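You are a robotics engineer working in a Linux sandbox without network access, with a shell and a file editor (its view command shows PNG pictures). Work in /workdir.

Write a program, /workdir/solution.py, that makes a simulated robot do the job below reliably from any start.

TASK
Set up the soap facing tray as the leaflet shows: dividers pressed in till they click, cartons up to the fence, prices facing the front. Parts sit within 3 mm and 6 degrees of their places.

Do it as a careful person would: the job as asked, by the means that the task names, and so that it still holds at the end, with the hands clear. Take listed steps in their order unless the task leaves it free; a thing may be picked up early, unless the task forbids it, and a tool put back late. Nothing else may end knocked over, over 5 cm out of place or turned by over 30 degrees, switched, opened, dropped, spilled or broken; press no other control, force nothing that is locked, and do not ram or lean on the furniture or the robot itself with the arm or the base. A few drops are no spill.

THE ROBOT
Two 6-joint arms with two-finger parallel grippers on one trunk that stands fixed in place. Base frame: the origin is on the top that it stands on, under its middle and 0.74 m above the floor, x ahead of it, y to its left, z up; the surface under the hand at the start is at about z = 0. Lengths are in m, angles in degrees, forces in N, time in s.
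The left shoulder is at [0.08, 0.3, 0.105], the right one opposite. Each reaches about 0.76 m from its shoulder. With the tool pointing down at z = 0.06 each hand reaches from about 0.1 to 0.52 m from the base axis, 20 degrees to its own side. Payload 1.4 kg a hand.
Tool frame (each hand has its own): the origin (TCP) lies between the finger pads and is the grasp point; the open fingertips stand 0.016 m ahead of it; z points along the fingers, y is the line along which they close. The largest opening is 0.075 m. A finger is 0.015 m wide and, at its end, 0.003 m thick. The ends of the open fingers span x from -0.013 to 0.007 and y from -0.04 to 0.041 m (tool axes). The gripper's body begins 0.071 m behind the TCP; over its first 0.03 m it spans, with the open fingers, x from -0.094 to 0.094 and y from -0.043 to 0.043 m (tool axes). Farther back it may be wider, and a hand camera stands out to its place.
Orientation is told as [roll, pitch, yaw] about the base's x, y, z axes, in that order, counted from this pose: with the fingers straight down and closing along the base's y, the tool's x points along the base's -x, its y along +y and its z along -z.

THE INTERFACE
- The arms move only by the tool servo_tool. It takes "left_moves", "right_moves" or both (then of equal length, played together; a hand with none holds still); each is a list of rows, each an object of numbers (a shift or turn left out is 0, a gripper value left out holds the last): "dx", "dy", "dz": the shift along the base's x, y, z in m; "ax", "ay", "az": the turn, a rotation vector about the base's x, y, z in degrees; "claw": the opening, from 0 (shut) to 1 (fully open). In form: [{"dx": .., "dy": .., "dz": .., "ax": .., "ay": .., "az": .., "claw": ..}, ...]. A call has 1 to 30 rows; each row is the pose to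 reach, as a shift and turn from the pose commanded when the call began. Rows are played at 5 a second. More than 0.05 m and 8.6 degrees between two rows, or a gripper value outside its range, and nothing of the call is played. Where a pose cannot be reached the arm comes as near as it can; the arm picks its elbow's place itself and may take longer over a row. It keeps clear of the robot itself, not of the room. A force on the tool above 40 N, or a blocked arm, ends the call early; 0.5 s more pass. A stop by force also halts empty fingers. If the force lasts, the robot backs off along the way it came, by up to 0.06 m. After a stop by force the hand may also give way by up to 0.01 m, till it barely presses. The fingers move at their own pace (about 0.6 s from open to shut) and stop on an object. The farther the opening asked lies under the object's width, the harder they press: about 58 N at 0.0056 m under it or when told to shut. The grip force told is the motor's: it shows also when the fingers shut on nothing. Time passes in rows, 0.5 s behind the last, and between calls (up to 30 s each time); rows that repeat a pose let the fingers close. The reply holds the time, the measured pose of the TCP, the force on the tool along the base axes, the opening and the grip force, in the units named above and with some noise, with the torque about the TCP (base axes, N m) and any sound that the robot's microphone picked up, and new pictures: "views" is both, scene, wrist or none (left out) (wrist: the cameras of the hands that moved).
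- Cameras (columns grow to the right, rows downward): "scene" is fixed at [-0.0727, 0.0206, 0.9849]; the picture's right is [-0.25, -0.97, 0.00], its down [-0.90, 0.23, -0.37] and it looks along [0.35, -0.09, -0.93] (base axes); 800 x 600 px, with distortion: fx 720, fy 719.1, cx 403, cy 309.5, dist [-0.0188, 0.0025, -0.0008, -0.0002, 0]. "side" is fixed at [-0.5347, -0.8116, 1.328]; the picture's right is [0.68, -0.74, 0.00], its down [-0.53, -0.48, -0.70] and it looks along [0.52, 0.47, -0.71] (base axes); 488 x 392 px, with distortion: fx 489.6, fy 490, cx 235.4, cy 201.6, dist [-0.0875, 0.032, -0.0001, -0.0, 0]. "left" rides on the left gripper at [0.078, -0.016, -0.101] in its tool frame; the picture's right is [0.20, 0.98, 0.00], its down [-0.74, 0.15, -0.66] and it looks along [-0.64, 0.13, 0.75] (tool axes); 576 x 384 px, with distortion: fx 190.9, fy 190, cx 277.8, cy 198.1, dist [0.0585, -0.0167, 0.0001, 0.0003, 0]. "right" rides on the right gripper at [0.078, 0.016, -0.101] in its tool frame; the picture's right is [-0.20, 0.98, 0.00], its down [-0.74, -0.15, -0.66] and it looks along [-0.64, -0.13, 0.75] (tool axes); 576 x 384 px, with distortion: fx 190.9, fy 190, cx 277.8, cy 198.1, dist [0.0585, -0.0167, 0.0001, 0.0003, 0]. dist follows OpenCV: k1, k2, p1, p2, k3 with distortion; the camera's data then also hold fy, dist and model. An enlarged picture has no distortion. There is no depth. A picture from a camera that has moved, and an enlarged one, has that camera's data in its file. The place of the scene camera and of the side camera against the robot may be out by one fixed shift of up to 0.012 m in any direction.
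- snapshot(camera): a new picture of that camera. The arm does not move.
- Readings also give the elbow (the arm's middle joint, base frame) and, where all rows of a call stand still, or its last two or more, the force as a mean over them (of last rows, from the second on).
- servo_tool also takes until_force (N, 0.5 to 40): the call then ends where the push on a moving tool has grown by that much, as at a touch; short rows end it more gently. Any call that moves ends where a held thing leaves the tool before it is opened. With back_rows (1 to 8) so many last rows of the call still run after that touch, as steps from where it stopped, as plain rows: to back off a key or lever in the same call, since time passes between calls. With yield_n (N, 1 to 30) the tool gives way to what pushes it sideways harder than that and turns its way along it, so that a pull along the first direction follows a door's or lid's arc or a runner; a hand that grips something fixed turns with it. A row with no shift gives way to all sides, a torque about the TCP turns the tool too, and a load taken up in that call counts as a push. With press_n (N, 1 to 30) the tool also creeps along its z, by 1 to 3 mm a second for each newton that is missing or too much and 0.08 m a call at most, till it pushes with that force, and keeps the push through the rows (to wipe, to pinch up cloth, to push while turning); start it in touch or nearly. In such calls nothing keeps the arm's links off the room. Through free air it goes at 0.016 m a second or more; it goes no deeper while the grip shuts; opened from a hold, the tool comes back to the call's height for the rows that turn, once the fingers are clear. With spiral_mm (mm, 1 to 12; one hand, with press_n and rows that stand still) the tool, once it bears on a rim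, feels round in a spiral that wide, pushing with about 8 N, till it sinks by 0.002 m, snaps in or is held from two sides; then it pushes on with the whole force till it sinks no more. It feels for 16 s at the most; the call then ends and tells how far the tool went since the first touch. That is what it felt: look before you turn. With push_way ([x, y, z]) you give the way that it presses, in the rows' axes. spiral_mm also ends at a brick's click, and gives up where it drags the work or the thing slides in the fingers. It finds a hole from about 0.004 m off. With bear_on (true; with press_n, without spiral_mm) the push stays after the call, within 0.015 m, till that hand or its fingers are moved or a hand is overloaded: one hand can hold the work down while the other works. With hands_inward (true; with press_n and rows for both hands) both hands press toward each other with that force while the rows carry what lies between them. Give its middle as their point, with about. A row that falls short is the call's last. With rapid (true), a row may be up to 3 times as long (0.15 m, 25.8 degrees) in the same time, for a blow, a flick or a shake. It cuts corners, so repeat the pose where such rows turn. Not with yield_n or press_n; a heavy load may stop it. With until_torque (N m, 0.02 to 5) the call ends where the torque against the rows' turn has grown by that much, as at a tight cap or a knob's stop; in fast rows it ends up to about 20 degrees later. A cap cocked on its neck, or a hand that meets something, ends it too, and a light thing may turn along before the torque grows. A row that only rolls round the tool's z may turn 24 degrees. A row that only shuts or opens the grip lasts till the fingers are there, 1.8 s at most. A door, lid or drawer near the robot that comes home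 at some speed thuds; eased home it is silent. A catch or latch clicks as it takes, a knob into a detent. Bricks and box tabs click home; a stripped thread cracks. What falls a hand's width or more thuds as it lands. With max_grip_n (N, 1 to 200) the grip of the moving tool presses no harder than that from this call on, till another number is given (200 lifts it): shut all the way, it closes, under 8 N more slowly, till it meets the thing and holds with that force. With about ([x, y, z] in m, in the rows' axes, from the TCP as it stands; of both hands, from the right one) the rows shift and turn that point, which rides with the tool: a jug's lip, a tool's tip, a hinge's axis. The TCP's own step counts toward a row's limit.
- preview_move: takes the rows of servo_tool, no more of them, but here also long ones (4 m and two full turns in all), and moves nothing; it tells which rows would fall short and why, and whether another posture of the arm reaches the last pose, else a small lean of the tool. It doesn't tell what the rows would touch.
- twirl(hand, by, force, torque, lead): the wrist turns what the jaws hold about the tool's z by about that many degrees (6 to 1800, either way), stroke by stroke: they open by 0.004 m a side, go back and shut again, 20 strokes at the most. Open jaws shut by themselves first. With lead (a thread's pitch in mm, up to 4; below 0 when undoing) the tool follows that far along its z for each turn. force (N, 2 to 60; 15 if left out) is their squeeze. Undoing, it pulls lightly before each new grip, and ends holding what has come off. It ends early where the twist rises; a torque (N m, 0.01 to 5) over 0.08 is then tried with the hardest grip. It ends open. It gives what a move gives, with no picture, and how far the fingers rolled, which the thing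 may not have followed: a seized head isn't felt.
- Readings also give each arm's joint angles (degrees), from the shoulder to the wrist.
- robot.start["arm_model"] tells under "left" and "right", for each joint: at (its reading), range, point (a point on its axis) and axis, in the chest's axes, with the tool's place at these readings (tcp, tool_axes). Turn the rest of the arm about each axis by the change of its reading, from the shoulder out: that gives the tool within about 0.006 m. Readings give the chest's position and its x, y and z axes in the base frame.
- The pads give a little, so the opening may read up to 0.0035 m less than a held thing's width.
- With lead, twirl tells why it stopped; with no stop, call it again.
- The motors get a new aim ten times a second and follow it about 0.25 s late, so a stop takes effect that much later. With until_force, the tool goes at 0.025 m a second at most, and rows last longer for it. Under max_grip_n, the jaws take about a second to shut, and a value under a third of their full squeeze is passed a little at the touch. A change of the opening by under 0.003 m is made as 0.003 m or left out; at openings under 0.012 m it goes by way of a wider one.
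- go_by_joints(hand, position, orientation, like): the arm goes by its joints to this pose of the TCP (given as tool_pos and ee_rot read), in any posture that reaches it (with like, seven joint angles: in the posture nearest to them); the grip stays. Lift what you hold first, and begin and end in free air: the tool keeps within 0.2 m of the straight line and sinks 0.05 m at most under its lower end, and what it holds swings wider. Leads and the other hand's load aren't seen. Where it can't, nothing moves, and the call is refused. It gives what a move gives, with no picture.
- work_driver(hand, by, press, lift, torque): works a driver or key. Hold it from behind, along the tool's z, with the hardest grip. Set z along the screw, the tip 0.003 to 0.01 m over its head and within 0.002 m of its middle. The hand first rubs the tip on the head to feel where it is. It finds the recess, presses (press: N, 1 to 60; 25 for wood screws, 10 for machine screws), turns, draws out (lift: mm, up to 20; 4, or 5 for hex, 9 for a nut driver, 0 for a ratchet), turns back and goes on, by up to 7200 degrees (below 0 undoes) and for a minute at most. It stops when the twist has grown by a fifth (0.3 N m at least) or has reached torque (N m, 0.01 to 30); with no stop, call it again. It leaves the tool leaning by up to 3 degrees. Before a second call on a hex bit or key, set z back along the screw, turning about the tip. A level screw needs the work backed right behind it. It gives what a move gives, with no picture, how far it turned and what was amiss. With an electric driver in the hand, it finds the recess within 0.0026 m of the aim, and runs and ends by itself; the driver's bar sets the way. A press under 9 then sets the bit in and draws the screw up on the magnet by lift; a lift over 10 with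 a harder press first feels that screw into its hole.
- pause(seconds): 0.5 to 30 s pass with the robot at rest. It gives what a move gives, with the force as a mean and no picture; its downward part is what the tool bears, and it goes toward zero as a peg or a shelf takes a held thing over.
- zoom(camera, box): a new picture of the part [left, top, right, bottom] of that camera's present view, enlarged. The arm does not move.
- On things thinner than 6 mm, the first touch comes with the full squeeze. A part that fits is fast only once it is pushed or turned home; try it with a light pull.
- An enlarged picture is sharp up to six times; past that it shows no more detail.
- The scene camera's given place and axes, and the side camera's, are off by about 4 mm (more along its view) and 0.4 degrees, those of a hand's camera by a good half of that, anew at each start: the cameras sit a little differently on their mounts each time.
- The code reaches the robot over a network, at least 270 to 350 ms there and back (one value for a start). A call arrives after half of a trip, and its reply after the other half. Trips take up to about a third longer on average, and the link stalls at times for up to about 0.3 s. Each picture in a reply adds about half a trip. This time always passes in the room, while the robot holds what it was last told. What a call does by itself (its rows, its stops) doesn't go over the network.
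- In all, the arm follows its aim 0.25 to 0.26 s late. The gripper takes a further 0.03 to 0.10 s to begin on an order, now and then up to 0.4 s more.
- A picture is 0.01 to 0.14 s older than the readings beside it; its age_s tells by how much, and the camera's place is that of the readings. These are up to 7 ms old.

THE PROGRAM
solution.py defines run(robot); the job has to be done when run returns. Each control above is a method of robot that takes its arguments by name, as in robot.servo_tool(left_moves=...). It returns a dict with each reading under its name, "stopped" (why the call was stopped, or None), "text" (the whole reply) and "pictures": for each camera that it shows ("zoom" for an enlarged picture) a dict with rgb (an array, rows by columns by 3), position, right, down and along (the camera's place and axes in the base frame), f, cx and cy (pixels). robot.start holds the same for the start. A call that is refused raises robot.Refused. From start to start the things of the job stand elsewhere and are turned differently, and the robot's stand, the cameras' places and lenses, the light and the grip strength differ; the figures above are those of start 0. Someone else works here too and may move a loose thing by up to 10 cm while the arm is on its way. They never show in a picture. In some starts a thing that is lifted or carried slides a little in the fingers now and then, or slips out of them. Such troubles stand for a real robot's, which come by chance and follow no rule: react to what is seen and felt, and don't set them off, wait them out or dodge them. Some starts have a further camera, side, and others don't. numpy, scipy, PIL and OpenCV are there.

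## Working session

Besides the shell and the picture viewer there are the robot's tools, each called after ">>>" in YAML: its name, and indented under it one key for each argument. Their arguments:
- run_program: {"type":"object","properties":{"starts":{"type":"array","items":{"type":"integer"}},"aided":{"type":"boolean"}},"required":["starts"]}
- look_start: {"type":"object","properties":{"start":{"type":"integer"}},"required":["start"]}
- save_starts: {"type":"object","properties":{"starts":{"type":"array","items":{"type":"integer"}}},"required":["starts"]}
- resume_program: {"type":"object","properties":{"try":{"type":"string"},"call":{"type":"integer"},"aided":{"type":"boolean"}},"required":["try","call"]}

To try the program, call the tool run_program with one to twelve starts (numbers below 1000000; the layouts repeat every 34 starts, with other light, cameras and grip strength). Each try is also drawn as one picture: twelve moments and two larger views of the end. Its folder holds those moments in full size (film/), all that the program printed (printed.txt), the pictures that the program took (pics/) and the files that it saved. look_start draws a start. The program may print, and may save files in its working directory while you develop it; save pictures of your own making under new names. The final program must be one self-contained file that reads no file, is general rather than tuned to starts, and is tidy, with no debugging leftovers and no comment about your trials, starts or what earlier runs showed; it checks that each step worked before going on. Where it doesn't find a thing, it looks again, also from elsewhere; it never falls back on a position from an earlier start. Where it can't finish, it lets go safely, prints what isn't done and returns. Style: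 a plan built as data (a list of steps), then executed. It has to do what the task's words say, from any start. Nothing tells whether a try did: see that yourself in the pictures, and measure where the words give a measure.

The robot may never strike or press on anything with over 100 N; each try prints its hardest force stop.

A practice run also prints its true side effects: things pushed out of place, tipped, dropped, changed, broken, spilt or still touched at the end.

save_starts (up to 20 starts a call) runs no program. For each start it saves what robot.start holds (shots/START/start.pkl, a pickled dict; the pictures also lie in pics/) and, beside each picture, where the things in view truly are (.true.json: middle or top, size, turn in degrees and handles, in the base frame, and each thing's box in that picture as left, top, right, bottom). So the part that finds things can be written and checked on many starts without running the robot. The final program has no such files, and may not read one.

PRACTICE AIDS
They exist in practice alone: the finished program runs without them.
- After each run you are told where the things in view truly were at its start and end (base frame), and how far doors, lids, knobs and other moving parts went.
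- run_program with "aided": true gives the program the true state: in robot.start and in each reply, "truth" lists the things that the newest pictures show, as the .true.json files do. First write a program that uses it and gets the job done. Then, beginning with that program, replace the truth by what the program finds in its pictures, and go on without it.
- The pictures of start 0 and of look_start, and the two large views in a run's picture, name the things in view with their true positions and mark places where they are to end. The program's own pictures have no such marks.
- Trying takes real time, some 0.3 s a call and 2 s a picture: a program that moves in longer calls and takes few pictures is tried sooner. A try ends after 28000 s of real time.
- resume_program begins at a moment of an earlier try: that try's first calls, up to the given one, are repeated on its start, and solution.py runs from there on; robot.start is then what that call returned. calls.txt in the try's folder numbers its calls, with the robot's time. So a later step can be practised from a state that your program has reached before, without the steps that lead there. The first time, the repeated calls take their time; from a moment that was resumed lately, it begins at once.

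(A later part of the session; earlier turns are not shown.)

```bash
cd /workdir; cat src/i_plan.py src/j_job0.py
```

```text
# ---------------------------------------------------------------- choosing grasps

# Ways to hold a part, in its own axes: the box that is held (mm), the way the fingers close, the way they come in
# (and whether also from the other side), how deep they reach (mm), the places across (mm), and a price.
PLATE, BAR = ((-2, -46, -23), (2, 46, 23)), ((-120, -2, -12.5), (120, 2, 12.5))
PADDLE, LIP = ((-21, 52, -19.3), (21, 57, 27)), ((-13, -57, -27), (13, -50, -16.7))
BLOCK, CLIP = ((-25, -15, -36), (25, 15, 36)), ((-24, -5.2, -15.25), (24, 5.2, 15.25))
HOLDS = {
    "divider": [(PLATE, X, -Z, False, 25, (0, -24, 24), 0), (PLATE, X, Y, True, 24, (0,), 0.5), (PLATE, Z, X, True, 3.7, (0, -22, 22), 0.5)],
    "fence": [(BAR, Y, Z, True, 14, (0, -12, 12, -60, 60), 0), (BAR, Z, Y, True, 3.7, (0, -50, 50), 0.5)],
    "sled": [(PADDLE, X, -Z, False, 22, (0,), 0), (PADDLE, Y, -Z, False, 22, (0,), 0.2), (PADDLE, Y, X, True, 22, (6,), 0.5),
             (PADDLE, X, Y, True, 4.5, (0, 10), 1), (LIP, X, -Z, False, 9.5, (0,), 2.5)],
    "carton": [(BLOCK, X, Z, True, 24, (0,), 0), (BLOCK, Y, Z, True, 24, (0,), 0.1),
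               (BLOCK, X, Y, True, 22, (0, -18, 18), 0.2), (BLOCK, Y, X, True, 24, (0, -18, 18), 0.2)],
    "ticket": [(CLIP, X, Y, True, 8.8, (0, -6, 6), 0), (CLIP, Y, -Z, False, 14, (0,), 0), (CLIP, X, -Z, False, 14, (0,), 0.4),
               (CLIP, Z, Y, True, 8.8, (0, -12, 12), 0.4)]}
FINGER_OUTLINE = np.array([[5.5, 0, 16], [-6, 0, 16], [-26, 0, -8]]) * MM

# The turns that leave a part looking the same, and the ways in which it can be set down on the table.
ALIKE = {"divider": HALF_TURNS[:1], "fence": HALF_TURNS, "carton": HALF_TURNS[:1], "sled": [], "ticket": []}
STABLE = {"divider": [], "fence": [], "carton": [UPRIGHT], "sled": [UPRIGHT], "ticket": [ON_BACK]}
NO_ROUTE = np.inf, None


@lru_cache(maxsize=None)
def grasps(kind, eager):
    """All grasps of a kind of part: the tool's pose in its frame, the width held, the depth and the price.

    Eager ones also lie all along the part, and reach less deep."""
    found = []
    for span, close, inward, either, deep, usual, price in HOLDS[kind]:
        lo, hi = np.array(span) * MM
        across = np.abs(cross(close, inward))
        spare = (hi - lo) @ across / 2 / MM - 8
        holds = [(deep, place, price + 0.008 * abs(place)) for place in usual]
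        holds += [(depth, place, price + 1 + 0.008 * abs(place)) for depth in {deep, min(deep, 9)} if eager
                  for place in np.linspace(-spare, spare, 2 * min(4, round(spare / 13)) + 1) * (spare > 6.5)]
        ways, leans = (inward, -inward)[:1 + either], np.arange(-50, 51, 10) * DEG
        for way, (depth, place, cost), lean, y in product(ways, holds, leans, (close, -close)):
            z = rot(close * lean) @ way
            R = np.array([cross(y, z), y, z]).T
            sunk = depth * MM - (FINGER_OUTLINE @ R.T @ way).max()
            aside = place * MM + (z @ across) / (z @ way) * (sunk - depth * MM / 2)
            at = (lo + hi) / 2 + way * (sunk - (hi - lo) / 2) + across * aside
            found.append((frame(R, at), (hi - lo) @ close, depth * MM, cost))
    return found


class Leg:
    """One hand's share in moving a part: its grasp, how it takes the part, and where it brings it."""

    def __init__(self, arm, part, tool, width, depth):
        self.arm, self.part, self.tool, self.width, self.depth = arm, part, tool, width, depth
        self.gap = self.rise_in = self.rise_out = self.to = self.holder = None
        self.is_last = self.in_place = False


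def opened(width, gap):
    return float(np.clip(width + 2 * gap, 0.012, Arm.FULL))


def cheapest(*routes):
    return min(routes, key=lambda route: route[0], default=NO_ROUTE)


def is_near(pose, seat):
    """Whether a part stands in its seat but for a small shift or turn."""
    d = gap(seat, pose)
    return norm(d[:2]) < 0.012 and abs(d[2]) < 0.002 and norm(d[3:]) < 10 * DEG


class Planner:
    """Finds how to get a part to its goal: in one hand, from hand to hand, or by way of a place to set it down.

    A route is a price and the legs to go next. An eager planner also takes a part where there is hardly room for
    that, and tries every grasp for a way out from there."""

    GAPS, RELEASE = (0.009, 0.0055, 0.0028), 0.0035

    def __init__(self, arms, things, clutter, tried, part, goal, eager=False):
        self.arms, self.clutter, self.tried, self.part, self.eager = arms, clutter, tried, part, eager
        self.things = [t for t in things if t is not part]
        held = [(inv(arm.grip), arm.leg.width, arm.leg.depth, 0) for arm in arms if arm.load is part]
        self.tools, self.widths, self.depths, self.prices = map(np.array, zip(*grasps(part.kind, eager), *held))
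        self.goals = [goal] + [goal @ T for T in ALIKE[part.kind]]
        self.held = bool(held)
        self.in_place = not held and not part.astray and any(is_near(part.pose, g) for g in self.goals)
        self.rise_in, self.rise_out = (0.04, 0.04) if self.in_place else (self.rise(part.pose), self.rise(goal))

    def variant(self, part, goal, without=()):
        return Planner(self.arms, [t for t in self.things if t not in without], self.clutter, self.tried, part, goal)

    def rise(self, pose):
        """How far the part has to go straight up from a pose to be clear of its neighbours."""
        heights = np.arange(0.03, 0.121, 0.006)
        tight = clearances(placed(lifted(pose, heights), part_skin(self.part.name)), self.things, 0.015).min(1) < 0.0135
        return heights[min(np.flatnonzero(tight).max(initial=-1) + 1, len(heights) - 1)]

    def stand(self, arm, pose, rise, gap, among=True):
        """The price of each grasp for coming straight down on the part at a pose; infinite where it cannot be done."""
        prices, tools = np.full(len(self.tools), np.inf), pose @ self.tools
        eager = self.eager and pose is self.part.pose
        some = np.flatnonzero((tools[:, 2, 2] < -np.cos(56 * DEG)) & (np.abs(tools[:, 2, 1]) < (0.75 if eager else 0.42)) & among)
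        if not len(some):
            return prices
        path = lifted(tools[some], np.linspace(0, rise, 4))
        ends, margin = arm.joints(path[:, ::3])
        margin = np.minimum(margin, ends[..., 2] - arm.chain.least[2] - (0 if eager else 10 * DEG)).min(1)
        for width in set(self.widths[some]):
            alike = (self.widths[some] == width) & (margin > 2.5 * DEG)
            points, need = hand_skin(arm.sign, round(opened(width, gap) / MM))
            own = slack(path[alike], points, need, [Thing(self.part.name, pose)], 0.006, False).min(1, initial=1)
            room = slack(path[alike], points, need, self.things + FIXTURES, 0.006).min(1, initial=1)
            room = np.min([room, np.where((some[alike] == len(self.tools) - 1) & self.held, 1, own),
                           own_room(arm, ends[alike], points[points[:, 2] < -0.04]).min(1, initial=1) / 4], axis=0)
            lean = np.arccos(np.clip(-tools[some[alike], 2, 2], -1, 1))
            price = (0.3 * (lean / (30 * DEG)) ** 2 + 1.5 * np.exp(-margin[alike] / (5 * DEG)) + 1.5 * np.exp(-room.clip(0) / (1.5 * MM)) - room.clip(max=0) / MM
                     + self.clutter.price(placed(path[alike, 0], points[::5])))
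            prices[some[alike]] = np.where(room > (-2.5 if eager else -0.3) * MM, price, np.inf)
        return prices

    def failed(self, arm, pose):
        """What each grasp costs more for being like one that has failed this hand at that place."""
        extra = np.zeros(len(self.tools))
        for other, kind, tool in self.tried:
            if other is arm and kind == self.part.kind:
                off = pose @ self.tools - tool
                extra += 1.2 * np.exp(-np.abs(off[:, :3, :3]).sum((1, 2)) ** 2 - (off[:, :3, 3] ** 2).sum(1) / 0.03 ** 2)
        return extra

    def hidden(self, arm, pose):
        """What each grasp costs more for putting the hand's camera so low that the other cartons hide this one."""
        sight = unit(pose[:3, :3] @ self.tools[:, :3, :3] @ arm.mount[:3, 3])
        return 9 * (0.35 - sight[:, 2]).clip(0) * (self.part.kind == "carton")

    @cached_property
    def takes(self):
        """For each arm, gap and grasp: the price of taking the part where it is."""
        if self.held:
            prices = np.where(np.arange(len(self.tools)) == len(self.tools) - 1, 0, np.inf)[None]
            return {arm: prices + (0 if arm.load is self.part else np.inf) for arm in self.arms}
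        takes = {arm: np.array([self.stand(arm, self.part.pose, self.rise_in, gap) + 0.5 * k for k, gap in enumerate(self.GAPS[:2 + self.eager])])
                 + self.prices + self.failed(arm, self.part.pose) for arm in self.arms}
        for arm, prices in takes.items() if self.eager else ():
            for number in np.flatnonzero(prices.min(0) < np.inf):
                prices[:, number] += 0 if self.can_start(self.leg(arm, number)) else np.inf
        return takes

    @cached_property
    def puts(self):
        """For each arm, goal and grasp: the price of putting the part there."""
        return {arm: np.array([self.stand(arm, goal, self.rise_out, self.RELEASE) + self.failed(arm, goal) + self.hidden(arm, goal)
                               + (np.inf if self.in_place and not is_near(self.part.pose, goal) else 0) for goal in self.goals])
                for arm in self.arms}

    def leg(self, arm, number):
        return Leg(arm, self.part, self.tools[number], self.widths[number], self.depths[number])

    def first_leg(self, arm, number):
        leg = self.leg(arm, number)
        leg.gap, leg.rise_in = self.GAPS[self.takes[arm][:, number].argmin()], self.rise_in
        return leg

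    def has_way_out(self, leg, pose, rise):
        """Whether the hand can get up from over the part at this pose, without the part and with it."""
        q = leg.arm.joints(moved(pose @ leg.tool, Z * rise))[0]
        movers = (Mover(leg.arm, self.things + [Thing(self.part.name, pose)], opened(leg.width, self.RELEASE)),
                  Mover(leg.arm, self.things, leg.width, self.part, inv(leg.tool)))
        return all(mover.raised(q) is not None for mover in movers[:2 - self.in_place])

    def can_start(self, leg):
        return self.held or self.has_way_out(leg, self.part.pose, self.rise_in)

    def ends_at_goal(self, leg, number):
        leg.to, leg.rise_out = self.goals[self.puts[leg.arm][:, number].argmin()], self.rise_out
        leg.holder, leg.is_last = next(t for t in self.things if t.name == "tray"), True
        return self.has_way_out(leg, leg.to, leg.rise_out)

    @cached_property
    def direct(self):
        options = sorted((price, k, number) for k, arm in enumerate(self.arms)
                         for number, price in enumerate(self.takes[arm].min(0) + self.puts[arm].min(0)) if price < np.inf)
        for price, k, number in options[:8]:
            leg = self.first_leg(self.arms[k], number)
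            leg.in_place = self.in_place
            if self.can_start(leg) and self.ends_at_goal(leg, number):
                return price, [leg]
        return NO_ROUTE

    # -- by way of a place to set the part down

    def free_poses(self, rests, towards):
        """Ways to set the part on the table with room round it: for each turn, the best few places well apart."""
        spots = np.mgrid[0.13:0.52:0.015, -0.45:0.46:0.015, 0:1].reshape(3, -1).T
        room = np.minimum(clearances(spots + 0.004 * Z, self.things + FIXTURES, 0.05), self.clutter.distance(spots))
        spots, poses = spots[room > 0.026], []
        for rest, yaw in product(resting(self.part.name, *rests) if len(spots) else (), np.arange(0, 360, 30) * DEG):
            pose = turn(Z, yaw) @ rest
            points = spots[:, None] + apply(pose, part_skin(self.part.name)[::3]) * (1, 1, 0) + 0.004 * Z
            room = np.minimum(clearances(points, self.things + FIXTURES, 0.04), self.clutter.distance(points)).min(1)
            worth = np.where(room > 0.014, room - 0.08 * np.linalg.norm(spots[:, :2] - towards, axis=1), -np.inf)
            for _ in range(5):
                if worth.max() > -np.inf:
                    poses.append(moved(pose, spots[worth.argmax()]))
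                    worth[np.linalg.norm(spots - spots[worth.argmax()], axis=1) < 0.09] = -np.inf
        return poses

    def free_slots(self):
        """The poses that the part can have in empty slots, each with its holder."""
        slots = empty_slots(self.part.name, self.things + [self.part, Thing(self.part.name, self.goals[0])])
        return [(pose @ T, holder) for pose, holder in slots for T in [UPRIGHT] + ALIKE[self.part.kind]]

    def set_downs(self, places):
        """For each place that a hand can bring the part to: the price and the leg."""
        takes, routes = [self.takes[arm].min(0) for arm in self.arms], []
        for pose, holder in places:
            prices = np.array([p + self.failed(arm, pose) + self.stand(arm, pose, 0.036, self.RELEASE, p < p.min() + 1.5)
                               for arm, p in zip(self.arms, takes)])
            if prices.min() < np.inf:
                k, number = np.unravel_index(prices.argmin(), prices.shape)
                leg = self.first_leg(self.arms[k], number)
                leg.to, leg.holder = pose, holder
                routes.append((prices.min() + 1.5, [leg]))
        return routes

    def can_set_down(self, leg):
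        leg.rise_out = self.rise(leg.to)
        return self.can_start(leg) and self.has_way_out(leg, leg.to, leg.rise_out)

    @cached_property
    def stations(self):
        poses = self.free_poses(STABLE[self.part.kind], (0.28, self.goals[0][1, 3] / 2))
        return self.set_downs([(pose, None) for pose in poses] + self.free_slots())

    def by_station(self, then):
        """Sets the part down, so that it can go on from there "direct" or "hand_to_hand"."""
        def outlook(pose):
            puts = [self.puts[arm].min(0) for arm in self.arms]
            if then == "direct":
                return min((p + self.prices + self.stand(arm, pose, 0.036, self.GAPS[0], p < p.min() + 0.8)).min() for arm, p in zip(self.arms, puts))
            return min((self.prices + self.stand(arm, pose, 0.036, self.GAPS[0], (self.prices < 0.01) & (p.min() < np.inf))).min() + p.min()
                       for arm, p in zip(self.arms, puts[::-1]))

        best = NO_ROUTE
        options = sorted((price + outlook(legs[0].to), k) for k, (price, legs) in enumerate(self.stations))
        for hope, k in options[:8]:
            price, legs = self.stations[k]
            if hope + (0.3 if then == "direct" else 2.5) < best[0] and self.can_set_down(legs[0]):
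                onward = self.variant(Thing(self.part.name, legs[0].to), self.goals[0])
                best = cheapest(best, (price + getattr(onward, then)[0], legs))
        return best

    def aside(self, rests, avoid=()):
        """Sets the part down anywhere that is well away from some places."""
        places = [(pose, None) for pose in self.free_poses(rests, self.part.place[:2])] + self.free_slots()
        routes = self.set_downs([(pose, holder) for pose, holder in places if all(norm(pose[:2, 3] - p[:2]) > 0.15 for p in avoid)])
        return next((route for route in sorted(routes, key=lambda route: route[0])[:12] if self.can_set_down(route[1][0])), NO_ROUTE)

    def put_away(self):
        """Frees the hand: sets its load down as it usually rests or, failing that, on a side that it can stand on."""
        route = self.aside(STABLE[self.part.kind])
        return route if route[1] else self.aside(SIX_SIDES)

    # -- from hand to hand

    def pair_room(self, giver, a, taker, b):
        """The least room between the two hands, while one comes in and the other backs off."""
        steps = np.array([shift(0, 0, -d) for d in (0, 0.012, 0.025, 0.045)])
        giving, taking = (round(opened(self.widths[k], 0.006) / MM) for k in (a, b))
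        rooms = [slack(self.tools[k] @ steps, *hand_skin(arm.sign, opening), [Thing("hand", self.tools[j], hand_shape(other.sign, span))], 0.012, False)
                 for arm, k, opening, other, j, span in ((taker, b, taking, giver, a, round(self.widths[a] / MM)),
                                                         (giver, a, giving, taker, b, round(self.widths[b] / MM)))]
        return np.min(rooms)

    def meeting(self, giving, taking):
        """The part's pose in the air at which both hands hold it most easily, and its price."""
        rng, best = np.random.default_rng(0), None
        for spread in (None, 0.25, 0.1):
            if spread is None:
                poses = np.tile(np.eye(4), (5000, 1, 1))
                poses[:, :3, :3] = Rotation.from_quat(rng.normal(size=(5000, 4))).as_matrix()
                poses[:, :3, 3] = rng.uniform((0.2, -0.15, 0.11), (0.4, 0.15, 0.22), (5000, 3))
            else:
                poses = np.array([moved(pose, rng.normal(size=6) * spread * (0.1, 0.1, 0.1, 1, 1, 1)) for pose in best for _ in range(100)] + list(best))
            prices = 5 * np.abs(poses[:, 2, 3] - 0.13)
            for leg in (giving, taking):
                q, margin = leg.arm.joints(np.stack([poses @ leg.tool, poses @ leg.tool @ shift(0, 0, -0.05)]))
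                margin = margin.min(0)
                cramped = np.exp(-(margin - 6 * DEG).clip(-0.5) / (8 * DEG))
                prices += cramped + 0.2 * (q[0, :, 4] - np.pi / 2) ** 2 + 0.15 * q[0, :, 3] ** 2
            order = np.argsort(prices)[:25]
            poses, prices = poses[order], prices[order]
            for leg in (giving, taking):
                tools = poses @ leg.tool
                mover = Mover(leg.arm, self.things, leg.width, self.part, inv(leg.tool))
                low = placed(tools, mover.points)[..., 2].min(1)
                prices += 60 * (mover.HIGH - low).clip(0) + 200 * (mover.WIDE - mover.room(leg.arm.joints(tools)[0]))
            best = poses[np.argsort(prices)[:5]]
        giver = giving.arm.body(giving.arm.joints(best[0] @ giving.tool)[0], giving.width)
        q, margin = taking.arm.joints(best[0] @ taking.tool @ shift(0, 0, -0.05))
        apart = Mover(taking.arm, giver, taking.width).room(q[None])[0]
        return best[0], prices.min() if apart > 0.008 and margin > 3 * DEG else np.inf

    @cached_property
    def hand_to_hand(self):
        options = []
        for giver, taker in (self.arms, self.arms[::-1]):
            takes, puts = self.takes[giver].min(0), self.puts[taker].min(0) + self.prices
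            pairs = sorted((takes[a] + puts[b], a, b) for a in np.argsort(takes)[:60] for b in np.argsort(puts)[:60]
                           if takes[a] + puts[b] < np.inf and self.tools[a, :3, 2] @ self.tools[b, :3, 2] < np.cos(65 * DEG))
            for price, a, b in pairs[:120]:
                room = self.pair_room(giver, a, taker, b)
                if room > 0:
                    options.append((price + 2 * np.exp(-room / (3 * MM)) + 1.5, len(options), giver, a, taker, b))
        best, failures = NO_ROUTE, {}
        for price, _, giver, a, taker, b in sorted(options):
            kin = (giver, *np.sign(np.rint(self.tools[[a, b], :3, 1])).ravel())
            if price + 0.5 > best[0] or failures.get(kin, 0) >= 3:
                continue
            failures[kin] = failures.get(kin, 0) + 1
            giving, taking = self.first_leg(giver, a), self.leg(taker, b)
            giving.to, extra = self.meeting(giving, taking)
            if price + extra < best[0] and extra < 4 and self.can_start(giving) and self.ends_at_goal(taking, b):
                best = price + extra, [giving, taking]
        return best

    # -- the choice

    def best(self):
        """The simplest route that is good enough, or else the cheapest."""
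        best = self.direct
        for other, enough in ((lambda: self.by_station("direct"), 3.5), (lambda: self.hand_to_hand, 4.5),
                              (lambda: self.by_station("hand_to_hand"), 6.5)):
            if best[0] > enough and not self.in_place:
                best = cheapest(best, other())
        return best

    def make_room(self, loose):
        """Moves a loose neighbour that keeps the hands from the part."""
        near = sorted((t for t in loose if t in self.things and norm(t.place - self.part.place) < 0.15), key=lambda t: norm(t.place - self.part.place))
        for count in (1, 2, 3):
            options = []
            for group in combinations(near[:4], count):
                freed = self.variant(self.part, self.goals[0], group)
                options.append((min(prices.min() for prices in freed.takes.values()), len(options), freed, group))
            for hope, _, freed, group in sorted(options)[:2]:
                price = freed.best()[0] if hope < 2 else np.inf
                for thing in group if price < np.inf else ():
                    around = Planner(self.arms, self.things + [self.part], self.clutter, self.tried, thing, moved(thing.pose, Z))
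                    extra, legs = around.aside(STABLE[thing.kind], [self.part.place])
                    if legs:
                        return price + count * extra, legs
        return NO_ROUTE

    def route(self, loose):
        best = self.best()
        if best[0] > 6.5 and not self.held and not self.eager:
            best = cheapest(best, self.make_room(loose))
        return self.put_away() if best[0] == np.inf and self.held else best

# ---------------------------------------------------------------- the plan

# The leaflet's steps in their order. Each lists its parts, with the place of each one's middle on the tray (mm).
PLAN = [
    [("divider", (x, 3.4, 33)) for x in SOCKETS],
    [("sled", (x, -21, 37)) for x in LANES.values()],
    [("fence", (0, FENCE_Y, 27.5))],
    [(f"{paint} ticket", (x, FENCE_Y, 40)) for paint, x in LANES.items()],
    [(f"{paint} carton", (x, -27.8, 50)) for paint, x in LANES.items()],
    [(f"{paint} carton", (x, 3.2, 50)) for paint, x in LANES.items()]]
```

```bash
cd /workdir; cat src/f_world.py src/h_room.py
```

```text
# ---------------------------------------------------------------- where everything is

def resting(name, *turns):
    """Poses on the table, one for each of the given turns."""
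    return [moved(T, -Z * apply(T, SHAPES[name].corners)[:, 2].min()) for T in turns]


def flat_freedom(things, shift_by, turn_by, lift=0.0, tilt=0.0):
    return Freedom(things, frame(None, things[0].place), (shift_by, shift_by, lift, tilt, tilt, turn_by))


def joined(*parts):
    return Shape([Solid(apply(pose, s.corners) / MM, s.paint) for name, pose in parts for s in SHAPES[name].solids])


UPRIGHT, ON_BACK, ON_FACE = np.eye(4), turn(X, -np.pi / 2), turn(X, np.pi / 2)
HALF_TURNS = [turn(axis, np.pi) for axis in (Z, X, Y)]
SIX_SIDES = [UPRIGHT, ON_BACK, ON_FACE, turn(Y, -np.pi / 2), turn(Y, np.pi / 2), HALF_TURNS[1]]

# What comes as one: its name, the paint to look for, that paint's area from above, and its members.
GROUPS = [
    ("tray", "plate", 0.03, [("tray", UPRIGHT)]),
    ("stand", "red", 0.002, [("stand", UPRIGHT), ("fence", shift(0, 0, 0.0225))]),
    ("rack", "wood", 0.015, [("rack", UPRIGHT)] + [("divider", shift(x * MM, 0, 0.033)) for x in RACK_SLOTS]),
    ("rail", "wood", 0.006, [("rail", UPRIGHT)])]

# The parts by paint: name, how many, and how they lie if they come loose.
LOOSE = {
    "blue": [("sled", 3, [UPRIGHT])], "white": [("divider", 4, [])], "red": [("fence", 1, [])],
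    **{paint: [(f"{paint} carton", 2, [UPRIGHT]), (f"{paint} ticket", 1, [ON_BACK])] for paint in LANES}}
# The slots that take a part: the holder, and the part's middle there (mm).
SLOTS = {"divider": [("tray", (x, 3.4, 33)) for x in SOCKETS] + [("rack", (x, 0, 33)) for x in RACK_SLOTS],
         "fence": [("stand", (0, 0, 22.5))]}
# The turns after which a part has nearly the same outline, but is another way round.
MISTAKABLE = {"divider": HALF_TURNS[1:2], "fence": [], "carton": HALF_TURNS[1:2], "sled": [], "ticket": HALF_TURNS}
ASTRAY_DOUBT = np.array([3 * MM] * 3 + [5 * DEG] * 3)
TURN_DOUBT = {"tray": 0.02, "stand": 0.02, "rail": 0.02, "rack": 0.03, "fence": 0.03, "sled": 0.05, "divider": 0.05}


def empty_slots(name, things):
    """The poses that a part can have in empty slots, each with its holder."""
    slots = [(holder.pose @ shift(*np.array(at) * MM), holder) for owner, at in SLOTS.get(name, ()) for holder in things if holder.name == owner]
    return [(pose, holder) for pose, holder in slots if all(norm(t.place - pose[:3, 3]) > 0.015 for t in things if t.name == name)]


def paint_share(camera, around, thing):
    """The share of the thing's upper faces that shows in its paint, of what should show."""
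    paint, view = thing.shape.solids[0].paint, camera.close_up(thing.corners)
    uv = view.project(thing.corners)[0]
    uv = pixel_grid(uv.min(0), uv.max(0), 2)
    _, owner, paints, normal = cast(view, [thing] + around, uv)
    uv = uv[(owner == 0) & (paints == PAINT_NUMBER[paint]) & (normal[:, 2] > 0.7) & view.inside(uv)]
    return (Survey.classify(tone(view.colours(uv))[None] - camera.table)[paint] > 0.4).mean() if len(uv) > 20 else 0.7


def print_vote(view, around, ticket):
    """How well the face that a ticket turns to the camera agrees with its pose, from -1.5 to 1.5.

    Only the label has print, and the heavy print of the price lies in its lower half."""
    front = unit(ticket.place - view.pose[:3, 3]) @ ticket.pose[:3, 1]
    spots = np.mgrid[-13.5:14:1.5, :1, -6:6.1:1].transpose(1, 2, 3, 0)[:, 0] * MM - 5.3 * MM * np.sign(front) * Y
    uv = view.project(apply(ticket.pose, spots))[0]
    seen = (cast(view, [ticket] + around, uv.reshape(-1, 2))[1] == 0).reshape(uv.shape[:2]) & view.inside(uv)
    seen, bright = seen & seen[:, ::-1], tone(view.colours(uv))[..., 0]
    if abs(front) < 0.25 or (seen[1:] & seen[:-1]).mean() < 0.25:
        return 0.0
    printed = np.clip((np.abs(np.diff(bright, axis=0))[seen[1:] & seen[:-1]].mean() - 0.055) / 0.035, -1, 1)
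    upright = np.tanh((bright - bright[:, ::-1])[:, 6:][seen[:, 6:]].mean() / 0.12)
    return printed + 0.5 * upright if front > 0 else -printed


def end_shift(view, around, fence, side, reach):
    """How far along the fence one of its ends lies from its place: where the outline best parts red from the rest.

    None if the view does not show that end clearly."""
    steps = side * np.linspace(-reach, reach, 61)
    bars = [Thing("fence", fence.pose @ shift(d, 0, 0)) for d in steps]
    span = view.project(corners_of([bars[0], bars[-1]])[np.tile(fence.shape.corners[:, 0] * side > 0, 2)])[0]
    uv = pixel_grid(span.min(0), span.max(0), np.sqrt(norm(np.ptp(span, axis=0))) / 12)
    uv = uv[view.inside(uv) & (cast(view, bars[-1:], uv)[1] == 0) & (cast(view, bars[:1], uv)[1] < 0)]
    depth, owner, paint, _ = cast(view, around, uv)
    hidden = np.isin(owner, [k for k, t in enumerate(around) if t.name in ("hand", "arm")])
    covered = np.array([cast(view, [bar], uv)[0] < depth for bar in bars])
    used = covered[-1] & ~hidden & (paint != PAINT_NUMBER["red"])
    if used.sum() < 100 or hidden.mean() > 0.2:
        return None
    covered, red = covered[:, used], view.colours(uv[used]) @ (1, -1, 0)
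    count = covered.sum(1)
    likeness = covered @ (red - red.mean()) / np.sqrt(np.maximum(count * (len(red) - count), 1)) / max(red.std(), 12)
    trace('   end', side, round(likeness.max(), 2), round(steps[likeness.argmax()] * 1000, 1), used.sum())  #DBG
    return steps[likeness.argmax()] if likeness.max() > 0.7 else None


def align_ends(view, around, fence, reach=9 * MM):
    """Slides the fence along to where its ends show, which its long edges cannot tell. Tells whether an end showed."""
    shifts = [d for side in SIDES if (d := end_shift(view, around, fence, side, reach)) is not None]
    if shifts:
        fence.pose = fence.pose @ shift(np.mean(shifts), 0, 0)
    return bool(shifts)


def best_fit(view, around, part, spread):
    """Fits a part, free to shift and turn, in each way round that it might be mistaken for.

    Earlier pictures keep their vote. Gives the share of its edges that show."""
    results = []
    for flip in [UPRIGHT] + MISTAKABLE[part.kind]:
        trial = Thing(part.name, part.pose @ flip)
        for scale in (1, 0.4):
            fit = Fit([view], around + [trial], [trial], [Freedom([trial], shift(*apply(trial.pose, trial.shape.middle)), scale * spread)], 6)
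        share = fit.share(trial) * min(1.0, fit.count.get(trial, 0) / 60) + 0.02 + 0.03 * (trial.pose[2, 2] > 0.9)
        printed = 0.18 * print_vote(view, around, trial) if part.kind == "ticket" else 0
        vote = share + part.lead * (flip is UPRIGHT) + printed
        results.append((vote, len(results), share, trial.pose))
    trace('   flips', part.name, round(part.lead, 2), np.round([r[2] for r in results], 2), np.round([r[0] for r in results], 2))  #DBG
    vote, k, share, part.pose = max(results)
    part.lead = min(0.2, vote - max((other[0] for other in results if other[1] != k), default=0))
    return share


class World:
    """The things on the table, as the cameras show them."""

    def __init__(self):
        self.things, self.groups, self.suspects = [], {group[0]: group for group in GROUPS}, set()
        self.fast, self.unseen, self.forgotten, self.backdrop = [], [], [], {}

    def named(self, name):
        return [t for t in self.things if t.name == name]

    def riders(self, holder):
        """The parts that stand in a tray, rack or stand."""
        def stands_in(part):
            local = apply(inv(holder.pose), part.place)
            return (np.abs(local[:2]) < holder.shape.hi[:2]).all() and local[2] < 0.056

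        return [t for t in self.things if holder.name in self.groups and t.name not in (*self.groups, "leaflet") and stands_in(t)]

    def seated(self):
        return [t for tray in self.named("tray") for t in self.riders(tray)]

    def fallen(self):
        """The parts that lie astray in the tray or against it."""
        def touches(tray, part):
            return (np.abs(apply(inv(tray.pose) @ part.pose, part_skin(part.name))[:, :2]) < tray.shape.hi[:2] + 5 * MM).all(1).any()

        return [t for tray in self.named("tray") for t in self.things if t.astray and touches(tray, t)]

    def is_fast(self, thing):
        """Whether this is a divider in a socket that has clicked."""
        return thing.kind == "divider" and any(norm((tray.pose @ seat)[:3, 3] - thing.place) < 0.01 for tray in self.named("tray") for seat in self.fast)

    def forget(self, thing):
        """Gives up the place of a thing. A holder will be looked for with what stood in it."""
        lost = [thing] + self.riders(thing)
        if thing.name in self.groups:
            self.groups[thing.name] = *self.groups[thing.name][:3], [(t.name, inv(thing.pose) @ t.pose) for t in lost]
        self.things, self.forgotten = [t for t in self.things if t not in lost], self.forgotten + lost

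    def review(self, camera, view, blockers, held):
        """Checks each thing against a view, and forgets those that are gone.

        What is on the tray, and what seems to have moved, is looked at closely."""
        seated = [t for t in self.seated() if t not in held and not self.is_fast(t)]
        close = {*self.suspects, *seated, *(self.named("tray") if seated else ())}
        self.unseen = []
        for thing in sorted(self.things, key=lambda t: t.name not in self.groups):
            if thing not in self.things or thing in held or thing.name == "leaflet" or self.is_fast(thing):
                continue
            if thing in close or not self.is_steady(view, thing, blockers):
                thing.doubt = max(0.4 * MM if thing in seated else 1.6 * MM, thing.astray * 2 * MM)
                if not self.is_there(camera, thing, blockers):
                    trace('FORGET', thing.name)  #DBG
                    self.forget(thing)
                    self.unseen += [thing] * (thing in seated and not thing.astray)
        self.suspects = set()

    def is_there(self, camera, thing, blockers, bare=0.42):
        """Fits a thing, with what stands in it, near its known place.

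        The farther off it is found, the better its edges have to fit; and much better if its paint does not show."""
        group = {t: t.pose for t in [thing] + self.riders(thing)}
        around = [t for t in self.things if t is not thing] + blockers
        bare = 0.65 if thing.kind != "sled" and not thing.astray and thing in self.seated() else bare
        for doubt in (1, 3):
            share = self.inspect(camera, list(group), blockers, doubt)
            painted = 1 if thing.name in self.groups else paint_share(camera, around, thing)
            least = np.interp(painted, (0.6, 0.8), (bare, 0.2))
            trace('   inspect' if thing in self.suspects or doubt > 1 else '   seated', thing.name, share and round(share, 2), round(least, 2), np.round(gap(group[thing], thing.pose)[[0, 1, 5]] * 1000, 1), seat_error(self, thing))  #DBG
            if share is not None and share > max(least, min(0.57, 0.2 + 40 * norm(thing.place - group[thing][:3, 3]))):
                return True
            for t, pose in group.items():
                t.pose = pose
            if share is None:
                return True
        return False

    def is_steady(self, view, thing, blockers):
        """Whether a view shows the thing at its place, or at least nothing against that."""
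        fit = Fit([view], self.things + blockers, [thing], [flat_freedom([thing], 0.0015, 0.015)], pitch=2.5)
        fit.undo()
        trace('   review', thing.name, round(fit.share(thing), 2), fit.count.get(thing, 0), np.round(fit.freedoms[0].change[:2] * 1000, 1)) if not fit.share(thing) > 0.5 else 0  #DBG
        return fit.count.get(thing, 0) < 25 or (fit.share(thing) > 0.45 and norm(fit.freedoms[0].change[:2]) < 0.003)

    def is_complete(self):
        has_parts = all(paint in self.backdrop and not self.missing(paint) for paint in LOOSE)
        return has_parts and all(self.named(name) for name in (*self.groups, "leaflet"))

    def inspect(self, camera, things, blockers, doubt=1.0):
        """Fits things that move as one to an enlarged picture; gives the share of their edges that it shows, or None if
        they are hidden. The fence may lean in its slots."""
        view, first = camera.close_up(corners_of(things)), things[0]
        around = [t for t in self.things if t not in things] + blockers
        fit = Fit([view], around + things, things, [flat_freedom(things, 0.003 * doubt, TURN_DOUBT.get(first.kind, 0.1))], round(8 * doubt))
        if first.kind == "fence" and not align_ends(view, around, first) and align_ends(view, around, first, 0.1):
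            align_ends(view, around, first)
        if first.kind == "fence":
            fit = Fit([view], around + things, things, [Freedom(things, first.pose, (0, MM, 0, 3 * DEG, 0, 0.2 * DEG))], 5)
            fit.undo()
        if first.kind == "ticket" and first.pose[2, 1] < -0.7:
            first.pose = max((first.pose, first.pose @ HALF_TURNS[2]), key=lambda pose: print_vote(view, around, Thing(first.name, pose)))
        return fit.share(*things) if sum(fit.count.values()) >= 30 else None

    def find_leaflet(self, survey, blockers):
        """Finds the leaflet, which faces the robot, by its coloured drawings and then by its outline, in light or in
        shade."""
        shape, stack = joined(("leaflet", UPRIGHT)), survey.evidence(1.0)
        shape.middle = np.array([0.106, 0.016, 0.033])
        found = [survey.match(shape, "green", [UPRIGHT], seed, stack, np.arange(-93, -86, 3) * DEG, 0.02)
                 for seed in survey.seeds("green", 0.0005, 14)]
        pose, agree = max(found, key=lambda f: f[1], default=(None, 0))
        if agree > 0.3:
            sheets = [Thing("sheet", pose, sheet) for sheet in SHEETS]
            scores = [Fit([survey.view], self.things + blockers + [t], [t], [flat_freedom([t], 0.008, 0.04)], 8).score for t in sheets]
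            trace('leaflet', round(agree, 2), np.round(scores))  #DBG
            self.things.append(Thing("leaflet", sheets[np.argmax(scores)].pose))
            survey.claim(self.things[-1])

    def find_group(self, camera, survey, blockers, name, paint, area, members):
        shape, stack, found = joined(*members), survey.evidence(1.0), []
        for seed in survey.seeds(paint, area, 6):
            pose, agree = survey.match(shape, paint, [UPRIGHT], seed, stack, np.arange(-np.pi, 0, 6 * DEG))
            for flip in ((0, np.pi) if name == "tray" else (0,)) if agree > 0.15 else ():
                things = [Thing(n, pose @ turn(Z, flip) @ T) for n, T in members]
                fit = Fit([survey.view], self.things + things + blockers, things, [flat_freedom(things, 0.005, 0.04)], 8)
                found.append((agree + 0.7 * max(fit.share(t) for t in things[:2]), len(found), agree, things))
        found = sorted(found, reverse=True)[:3]
        found = [(agree + (self.inspect(camera, things, blockers) or 0), k, agree, things)
< truncated lines 250-274 >
...r score, k, agree, thing in found if score > max(0.4, found[0][0] - 0.3)]
        trace('   ', [(f[3].kind, round(f[0], 2), round(f[2], 2)) for f in found])  #DBG
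        if not found or max(found)[0] < 0.75:
            return False
        SCORES.append((max(found)[3].name, [max(found)[0]]))  #DBG
        self.things.append(max(found)[3])
        survey.claim(self.things[-1])
        return True

    def distrust(self, part):
        """How much less a match counts: if no such part can have gone astray yet, and for each time that one was
        wrongly taken to be there."""
        lost = [t for t in self.forgotten if t.name == part.name]
        unlikely = part.shape.solids[0].paint not in self.backdrop and all(t.astray for t in lost)
        return 0.2 * unlikely + 0.07 * sum(t.astray and norm(t.place - part.place) < 0.025 for t in lost)

    def find_slotted(self, camera, blockers, name):
        """Adds a missing part if it has fallen into a slot; tells whether it has."""
        for pose, holder in empty_slots(name, self.things):
            part = Thing(name, pose)
            share = best_fit(camera.close_up(holder.corners), self.things + blockers, part, 0.6 * ASTRAY_DOUBT)
            trace('slot', holder.name, round(share, 2), np.round(gap(pose, part.pose) * 1000, 1))  #DBG
            if share - self.distrust(part) > 0.68 and norm(part.place - pose[:3, 3]) < 0.012:
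                part.astray = True
                self.things.append(part)
                return True
        return False

    def find_astray(self, camera, survey, blockers, paint):
        """Adds a missing part that lies anyhow, if a patch of its paint turns out to be one; tells whether one did.

        The part has to cover paint that no known thing explains."""
        view, around, relief = survey.view, self.things + blockers, Relief(self.things)
        seen, against = survey.unexplained(paint, around)
        if camera.name == "scene":
            seen = seen * (1 - self.backdrop.get(paint, 0))
        seen, size = np.clip((seen - 0.2) / 0.65, 0, 1), 0.001 * view.f / view.pose[2, 3]
        if paint in LANES:
            near = cv2.dilate(cv2.GaussianBlur(seen, (0, 0), 2 * size), np.ones((int(40 * size) | 1,) * 2, np.uint8))
            seen = np.minimum(seen + near * survey.unexplained("white", around)[0], 1)
            seen = cv2.morphologyEx(seen, cv2.MORPH_CLOSE, np.ones((int(12 * size) | 1,) * 2, np.uint8))

        def worth(part):
            share = best_fit(camera.close_up(part.corners, 6), around, part, ASTRAY_DOUBT)
            covered = seen[outline(view, part)]
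            return share - self.distrust(part) - 2 * max(0, 0.35 - covered.sum() / max(covered.size, 1))

        dense = cv2.GaussianBlur(seen, (0, 0), (12 if paint in LANES else 25) * size)
        for _ in range(5):
            _, peak, _, seed = cv2.minMaxLoc(dense)
            cv2.circle(dense, seed, int(60 * size), 0, -1)
            found = [(score / size ** 2, Thing(name, pose)) for name, _ in self.missing(paint) if peak > 0.06
                     for score, pose in likely_poses(view, seen - against, relief, name, seed)]
            found.sort(key=lambda f: -f[0])
            fits = [(worth(part) + 0.3 * (score / found[0][0] - 1), k, part)
                    for k, (score, part) in enumerate(found[:10]) if score > max(130, 0.55 * found[0][0])]
            trace('astray', paint, seed, round(peak, 2), [round(f[0]) for f in found[:4]], [(round(float(f[0]), 2), f[2].kind, np.round(f[2].place * 1000).tolist(), np.round(f[2].pose[2, :3], 1).tolist()) for f in sorted(fits, reverse=True)[:3]])  #DBG
            if fits and max(fits)[0] > 0.52:
                part = max(fits)[2]
                relief.settle(part, view.pose[:3, 3])
                part.astray, part.doubt = True, 3 * MM
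                self.things.append(part)
                survey.claim(part)
                return True
        return False

    def missing(self, paint):
        return [(name, usual) for name, count, usual in LOOSE[paint] if len(self.named(name)) < count]

    def may_be_in_tray(self, paint):
        """Whether the missing parts of this paint may just be those that could not be made out in the tray."""
        missing = dict(self.missing(paint))
        return sum(part.name in missing for part in self.unseen) >= len(missing)

    def restore(self, test):
        """Takes back parts that could not be made out in the tray, if they have not turned up elsewhere and pass a
        test."""
        for part in self.unseen:
            missing = [name for paint in LOOSE for name, _ in self.missing(paint)]
            wanted = part not in self.things and part.name in missing
            room = clearances(apply(part.pose, part_skin(part.name)), [t for t in self.things if t.astray], 0.01).min()
            if wanted and room > -4 * MM and test(part):
                trace('RESTORE', part.name)  #DBG
                self.things.append(part)

    def search(self, camera, view, blockers):
        """Looks in a camera's view for whatever has no known place."""
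        survey = Survey(view, blockers + self.things + self.unseen)
        camera.table = survey.table
        if not self.named("leaflet"):
            self.find_leaflet(survey, blockers)
        for group in self.groups.values():
            if not self.named(group[0]):
                self.find_group(camera, survey, blockers, *group)
        for paint in (paint for paint in LOOSE if paint not in self.backdrop or camera.name != "scene"):
            while self.missing(paint) and self.find_loose(camera, survey, blockers, paint):
                pass
        for name in (name for paint in LOOSE for name, _ in self.missing(paint) if all(part.name != name for part in self.unseen)):
            self.find_slotted(camera, blockers, name)
        for paint in sorted(LOOSE, key=self.may_be_in_tray):
            while self.missing(paint) and self.find_astray(camera, survey, blockers, paint):
                self.restore(lambda part: self.is_there(camera, part, blockers))
        self.restore(lambda part: self.is_there(camera, part, blockers, 0.25))
        self.restore(lambda part: True)
        return survey

    def note_backdrop(self, survey):
        """What shows of a paint when all its parts have first been found is no part of the kit."""
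        for paint in (paint for paint in LOOSE if paint not in self.backdrop and not self.missing(paint)):
            self.backdrop[paint] = cv2.dilate(survey.maps[paint] * survey.open, np.ones((3, 3), np.uint8)).clip(0, 1)

# ---------------------------------------------------------------- room to move

def skin(solids, spacing):
    """Points all over the solids' faces, their corners among them."""
    points = []
    for s in solids:
        for triangle in s.corners[ConvexHull(s.corners).simplices]:
            n = int(2 * np.linalg.norm(triangle - np.roll(triangle, 1, 0), axis=1).max() / spacing) + 1
            points.append(np.array([(i, j, n - i - j) for i in range(n + 1) for j in range(n + 1 - i)]) @ triangle / n)
    points = np.vstack(points)
    return np.vstack([s.corners for s in solids] + [points[np.unique(np.floor(points / spacing), axis=0, return_index=True)[1]]])


@lru_cache(maxsize=None)
def hand_skin(sign, opening_mm):
    """Points on the hand, and the room that each needs: the farther from the fingertips, the more."""
    solids = hand_shape(sign, opening_mm).solids
    points = np.vstack([skin(solids[k:6:3], s * MM) for k, s in enumerate((4.5, 8, 12))] + [skin(solids[6:], 22 * MM)])
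    return points, 0.05 * np.hypot(points[:, 0], points[:, 2] - 0.016) - 0.3 * MM


@lru_cache(maxsize=None)
def part_skin(name):
    return skin(SHAPES[name].solids, 9 * MM)


def clearances(points, things, limit):
    """How far each point is from the nearest thing (somewhat less off its corners), up to the limit."""
    flat = points.reshape(-1, 3)
    x, y, z = np.ascontiguousarray(flat.T)
    lo, hi = np.array([x.min(), y.min(), z.min()]), np.array([x.max(), y.max(), z.max()])
    nearest = np.full(len(flat), limit)
    for thing in things:
        corners = thing.corners
        a, b = corners.min(0) - limit, corners.max(0) + limit
        if (a > hi).any() or (b < lo).any():
            continue
        near = np.flatnonzero((z < b[2]) & (x > a[0]) & (x < b[0]) & (y > a[1]) & (y < b[1]))
        local = np.ascontiguousarray(apply(inv(thing.pose), flat[near]).T)
        for s in thing.shape.solids if len(near) else ():
            a, b = s.corners.min(0) - limit, s.corners.max(0) + limit
            some = np.flatnonzero((local[0] > a[0]) & (local[0] < b[0]) & (local[1] > a[1]) & (local[1] < b[1]) & (local[2] < b[2]))
            away = (s.planes[:, :3] @ local[:, some] + s.planes[:, 3:]).max(0)
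            nearest[near[some]] = np.minimum(nearest[near[some]], away)
    return nearest.reshape(points.shape[:-1])


def placed(poses, points):
    """The points at each of the poses."""
    return points @ poses[..., :3, :3].swapaxes(-1, -2) + poses[..., None, :3, 3]


def slack(poses, points, need, things, limit=0.02, table=True):
    """For each pose: the least room that the points have beyond their need."""
    if not poses.size:
        return np.zeros(poses.shape[:-2])
    points = placed(poses, points)
    room = clearances(points, things, limit + need.max())
    if table:
        room = np.minimum(room, points[..., 2] + 6 * MM - np.minimum(5 * need, 6 * MM).clip(0))
    return np.minimum((room - need).min(-1), limit)


def own_room(arm, q, points):
    """For each posture: how much farther the hand's points are from its own shoulder and upper arm than the robot
    insists on."""
    tool, joints, _ = arm.chain.forward(q)
    points, shoulder = placed(tool, points), joints[..., 1, None, :]
    rooms = []
    for end, least in ((shoulder * (1, 1, 0), 0.048), (joints[..., 2, None, :], 0.037)):
        link = end - shoulder
        along = (((points - shoulder) * link).sum(-1, keepdims=True) / (link ** 2).sum(-1, keepdims=True)).clip(0, 1)
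        rooms.append(np.linalg.norm(points - shoulder - along * link, axis=-1).min(-1) - least)
    return np.minimum(*rooms)


FIXTURES = [Thing("fixtures", np.eye(4), Shape([s])) for s in (
    link_solid(0.01 * Z, Z, 0.055), box(770, 900, -900, 900, 0, 600, "unknown"),
    *(link_solid(np.array([0.06, y, 0]), np.array([0.06, y, 0.11]), 0.052) for y in (-0.3, 0.3)))]


class Mover:
    """Finds ways through free air for one hand, with its load, among things."""

    HIGH, WIDE = 0.105, 0.015
    RANDOM = np.random.default_rng(0)

    def __init__(self, arm, things, opening, load=None, grip=None):
        self.arm, self.things = arm, things + FIXTURES
        self.points, self.need = hand_skin(arm.sign, round(opening / MM))
        self.bulk = self.points[self.points[:, 2] < -0.04]
        if load:
            held = apply(grip, part_skin(load.name))
            self.points, self.need = np.vstack([self.points, held]), np.r_[self.need, np.full(len(held), 2 * MM)]
        self.tall = [t for t in things if t.name in ("leaflet", "hand", "arm")] + FIXTURES[:2]

    def room(self, q):
        """The least room that the hand, its load and the forearm have at each posture."""
        _, joints, _ = self.arm.chain.forward(q)
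        forearm = joints[:, 2, None] + np.linspace(0.3, 1, 5)[:, None] * (joints[:, 3] - joints[:, 2])[:, None]
        hand = slack(self.arm.offset.pose(q), self.points, self.need, self.things, self.WIDE)
        return np.min([hand, clearances(forearm, self.tall, 0.08).min(1) - 0.055, own_room(self.arm, q, self.bulk) + 0.006], axis=0)

    def is_clear(self, *postures, spare=1.5 * MM):
        """Whether the way by these postures is free. Near its ends it may be as narrow as they are."""
        path = [postures[0]]
        for q in postures[1:]:
            path += list(np.linspace(path[-1], q, 3 + int(np.abs(q - path[-1]).max() / (3 * DEG)))[1:])
        path = np.array(path)
        along = np.r_[0, np.cumsum(np.linalg.norm(np.diff(self.arm.chain.pose(path)[:, :3, 3], axis=0), axis=1))]
        ends = self.room(path[[0, -1]]) - spare
        wanted = np.minimum((ends + 0.1 * (np.c_[along, along[-1] - along] - 0.02).clip(0)).min(1), 0.8 * self.WIDE - spare)
        return all((self.room(path[k::4]) >= wanted[k::4]).all() for k in (2, 0, 1, 3) if k < len(path))

    def raised(self, q, spare=1.5 * MM):
        """A posture over this one that is high enough to travel from, and has a free way to it; or None."""
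        T = self.arm.offset.pose(q)
        out = unit((T[:3, 3] - self.arm.chain.points[0]) * (1, 1, 0))
        options = sorted((lean / 12 + abs(back) / 0.025, lean, back) for lean in range(0, 61, 6) for back in (0, 0.025, 0.05, 0.1, -0.04))
        poses = np.array([moved(T, np.r_[-back * out, cross(out, Z) * lean * DEG]) for _, lean, back in options])
        poses[:, 2, 3] += np.maximum(self.HIGH - placed(poses, self.points)[..., 2].min(1), 0)
        postures, margin = self.arm.joints(poses)
        fair = postures[margin > 2 * DEG][:12]
        roomy = fair[self.room(fair) > 0.008] if len(fair) else ()
        return next((p for p in roomy if self.is_clear(q, p, spare=spare)), None)

    def way_out(self, q):
        """Of the postures near a tight place, the highest and roomiest one that has a way no narrower than the place
        itself."""
        T = self.arm.offset.pose(q)
        poses = np.array([moved(T, d + (0, 0, 0.03, 0, 0, 0)) for d in self.RANDOM.normal(size=(150, 6)) * np.repeat((0.025, 0.12), 3)])
        postures, margin = self.arm.joints(poses)
        lowest = placed(poses, self.points)[..., 2].min(1).clip(max=self.HIGH)
        worth = lowest + 5 * self.room(postures) - (margin < 2 * DEG)
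        least = min(self.room(q[None])[0], 4 * MM) - MM
        for p in postures[np.argsort(-worth)[:(worth > -0.5).sum() // 2]]:
            if self.room(np.linspace(q, p, 12)).min() > least:
                return p
        raise Trouble(f"the {self.arm.side} hand finds no way up")

    def way(self, start, end):
        """Postures that lead from one high posture to another."""
        spread = np.array([0.15, 0.3, 0.25, 0.3, 0.25, 0.4]) * np.linspace(0.3, 1.6, 90)[:, None]
        for spare in (1.5 * MM, 5 * MM):
            if self.is_clear(start, end, spare=spare):
                return [end]
            for shares in ((0.5,), (0.15, 0.85)):
                detours = spread * (self.RANDOM.normal(size=(90, 6)) - (0, 0.7, 0, 0, 0, 0))
                vias = start + np.multiply.outer(shares, end - start)[None] + detours[:, None]
                vias = np.clip(vias, self.arm.chain.least + 0.05, self.arm.chain.most - 0.05)
                for via in vias[self.room(vias.reshape(-1, 6)).reshape(90, -1).min(1) >= self.WIDE - spare]:
                    if self.is_clear(start, *via, end, spare=spare):
                        return [*via, end]
        raise Trouble(f"the {self.arm.side} arm finds no free way")
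```

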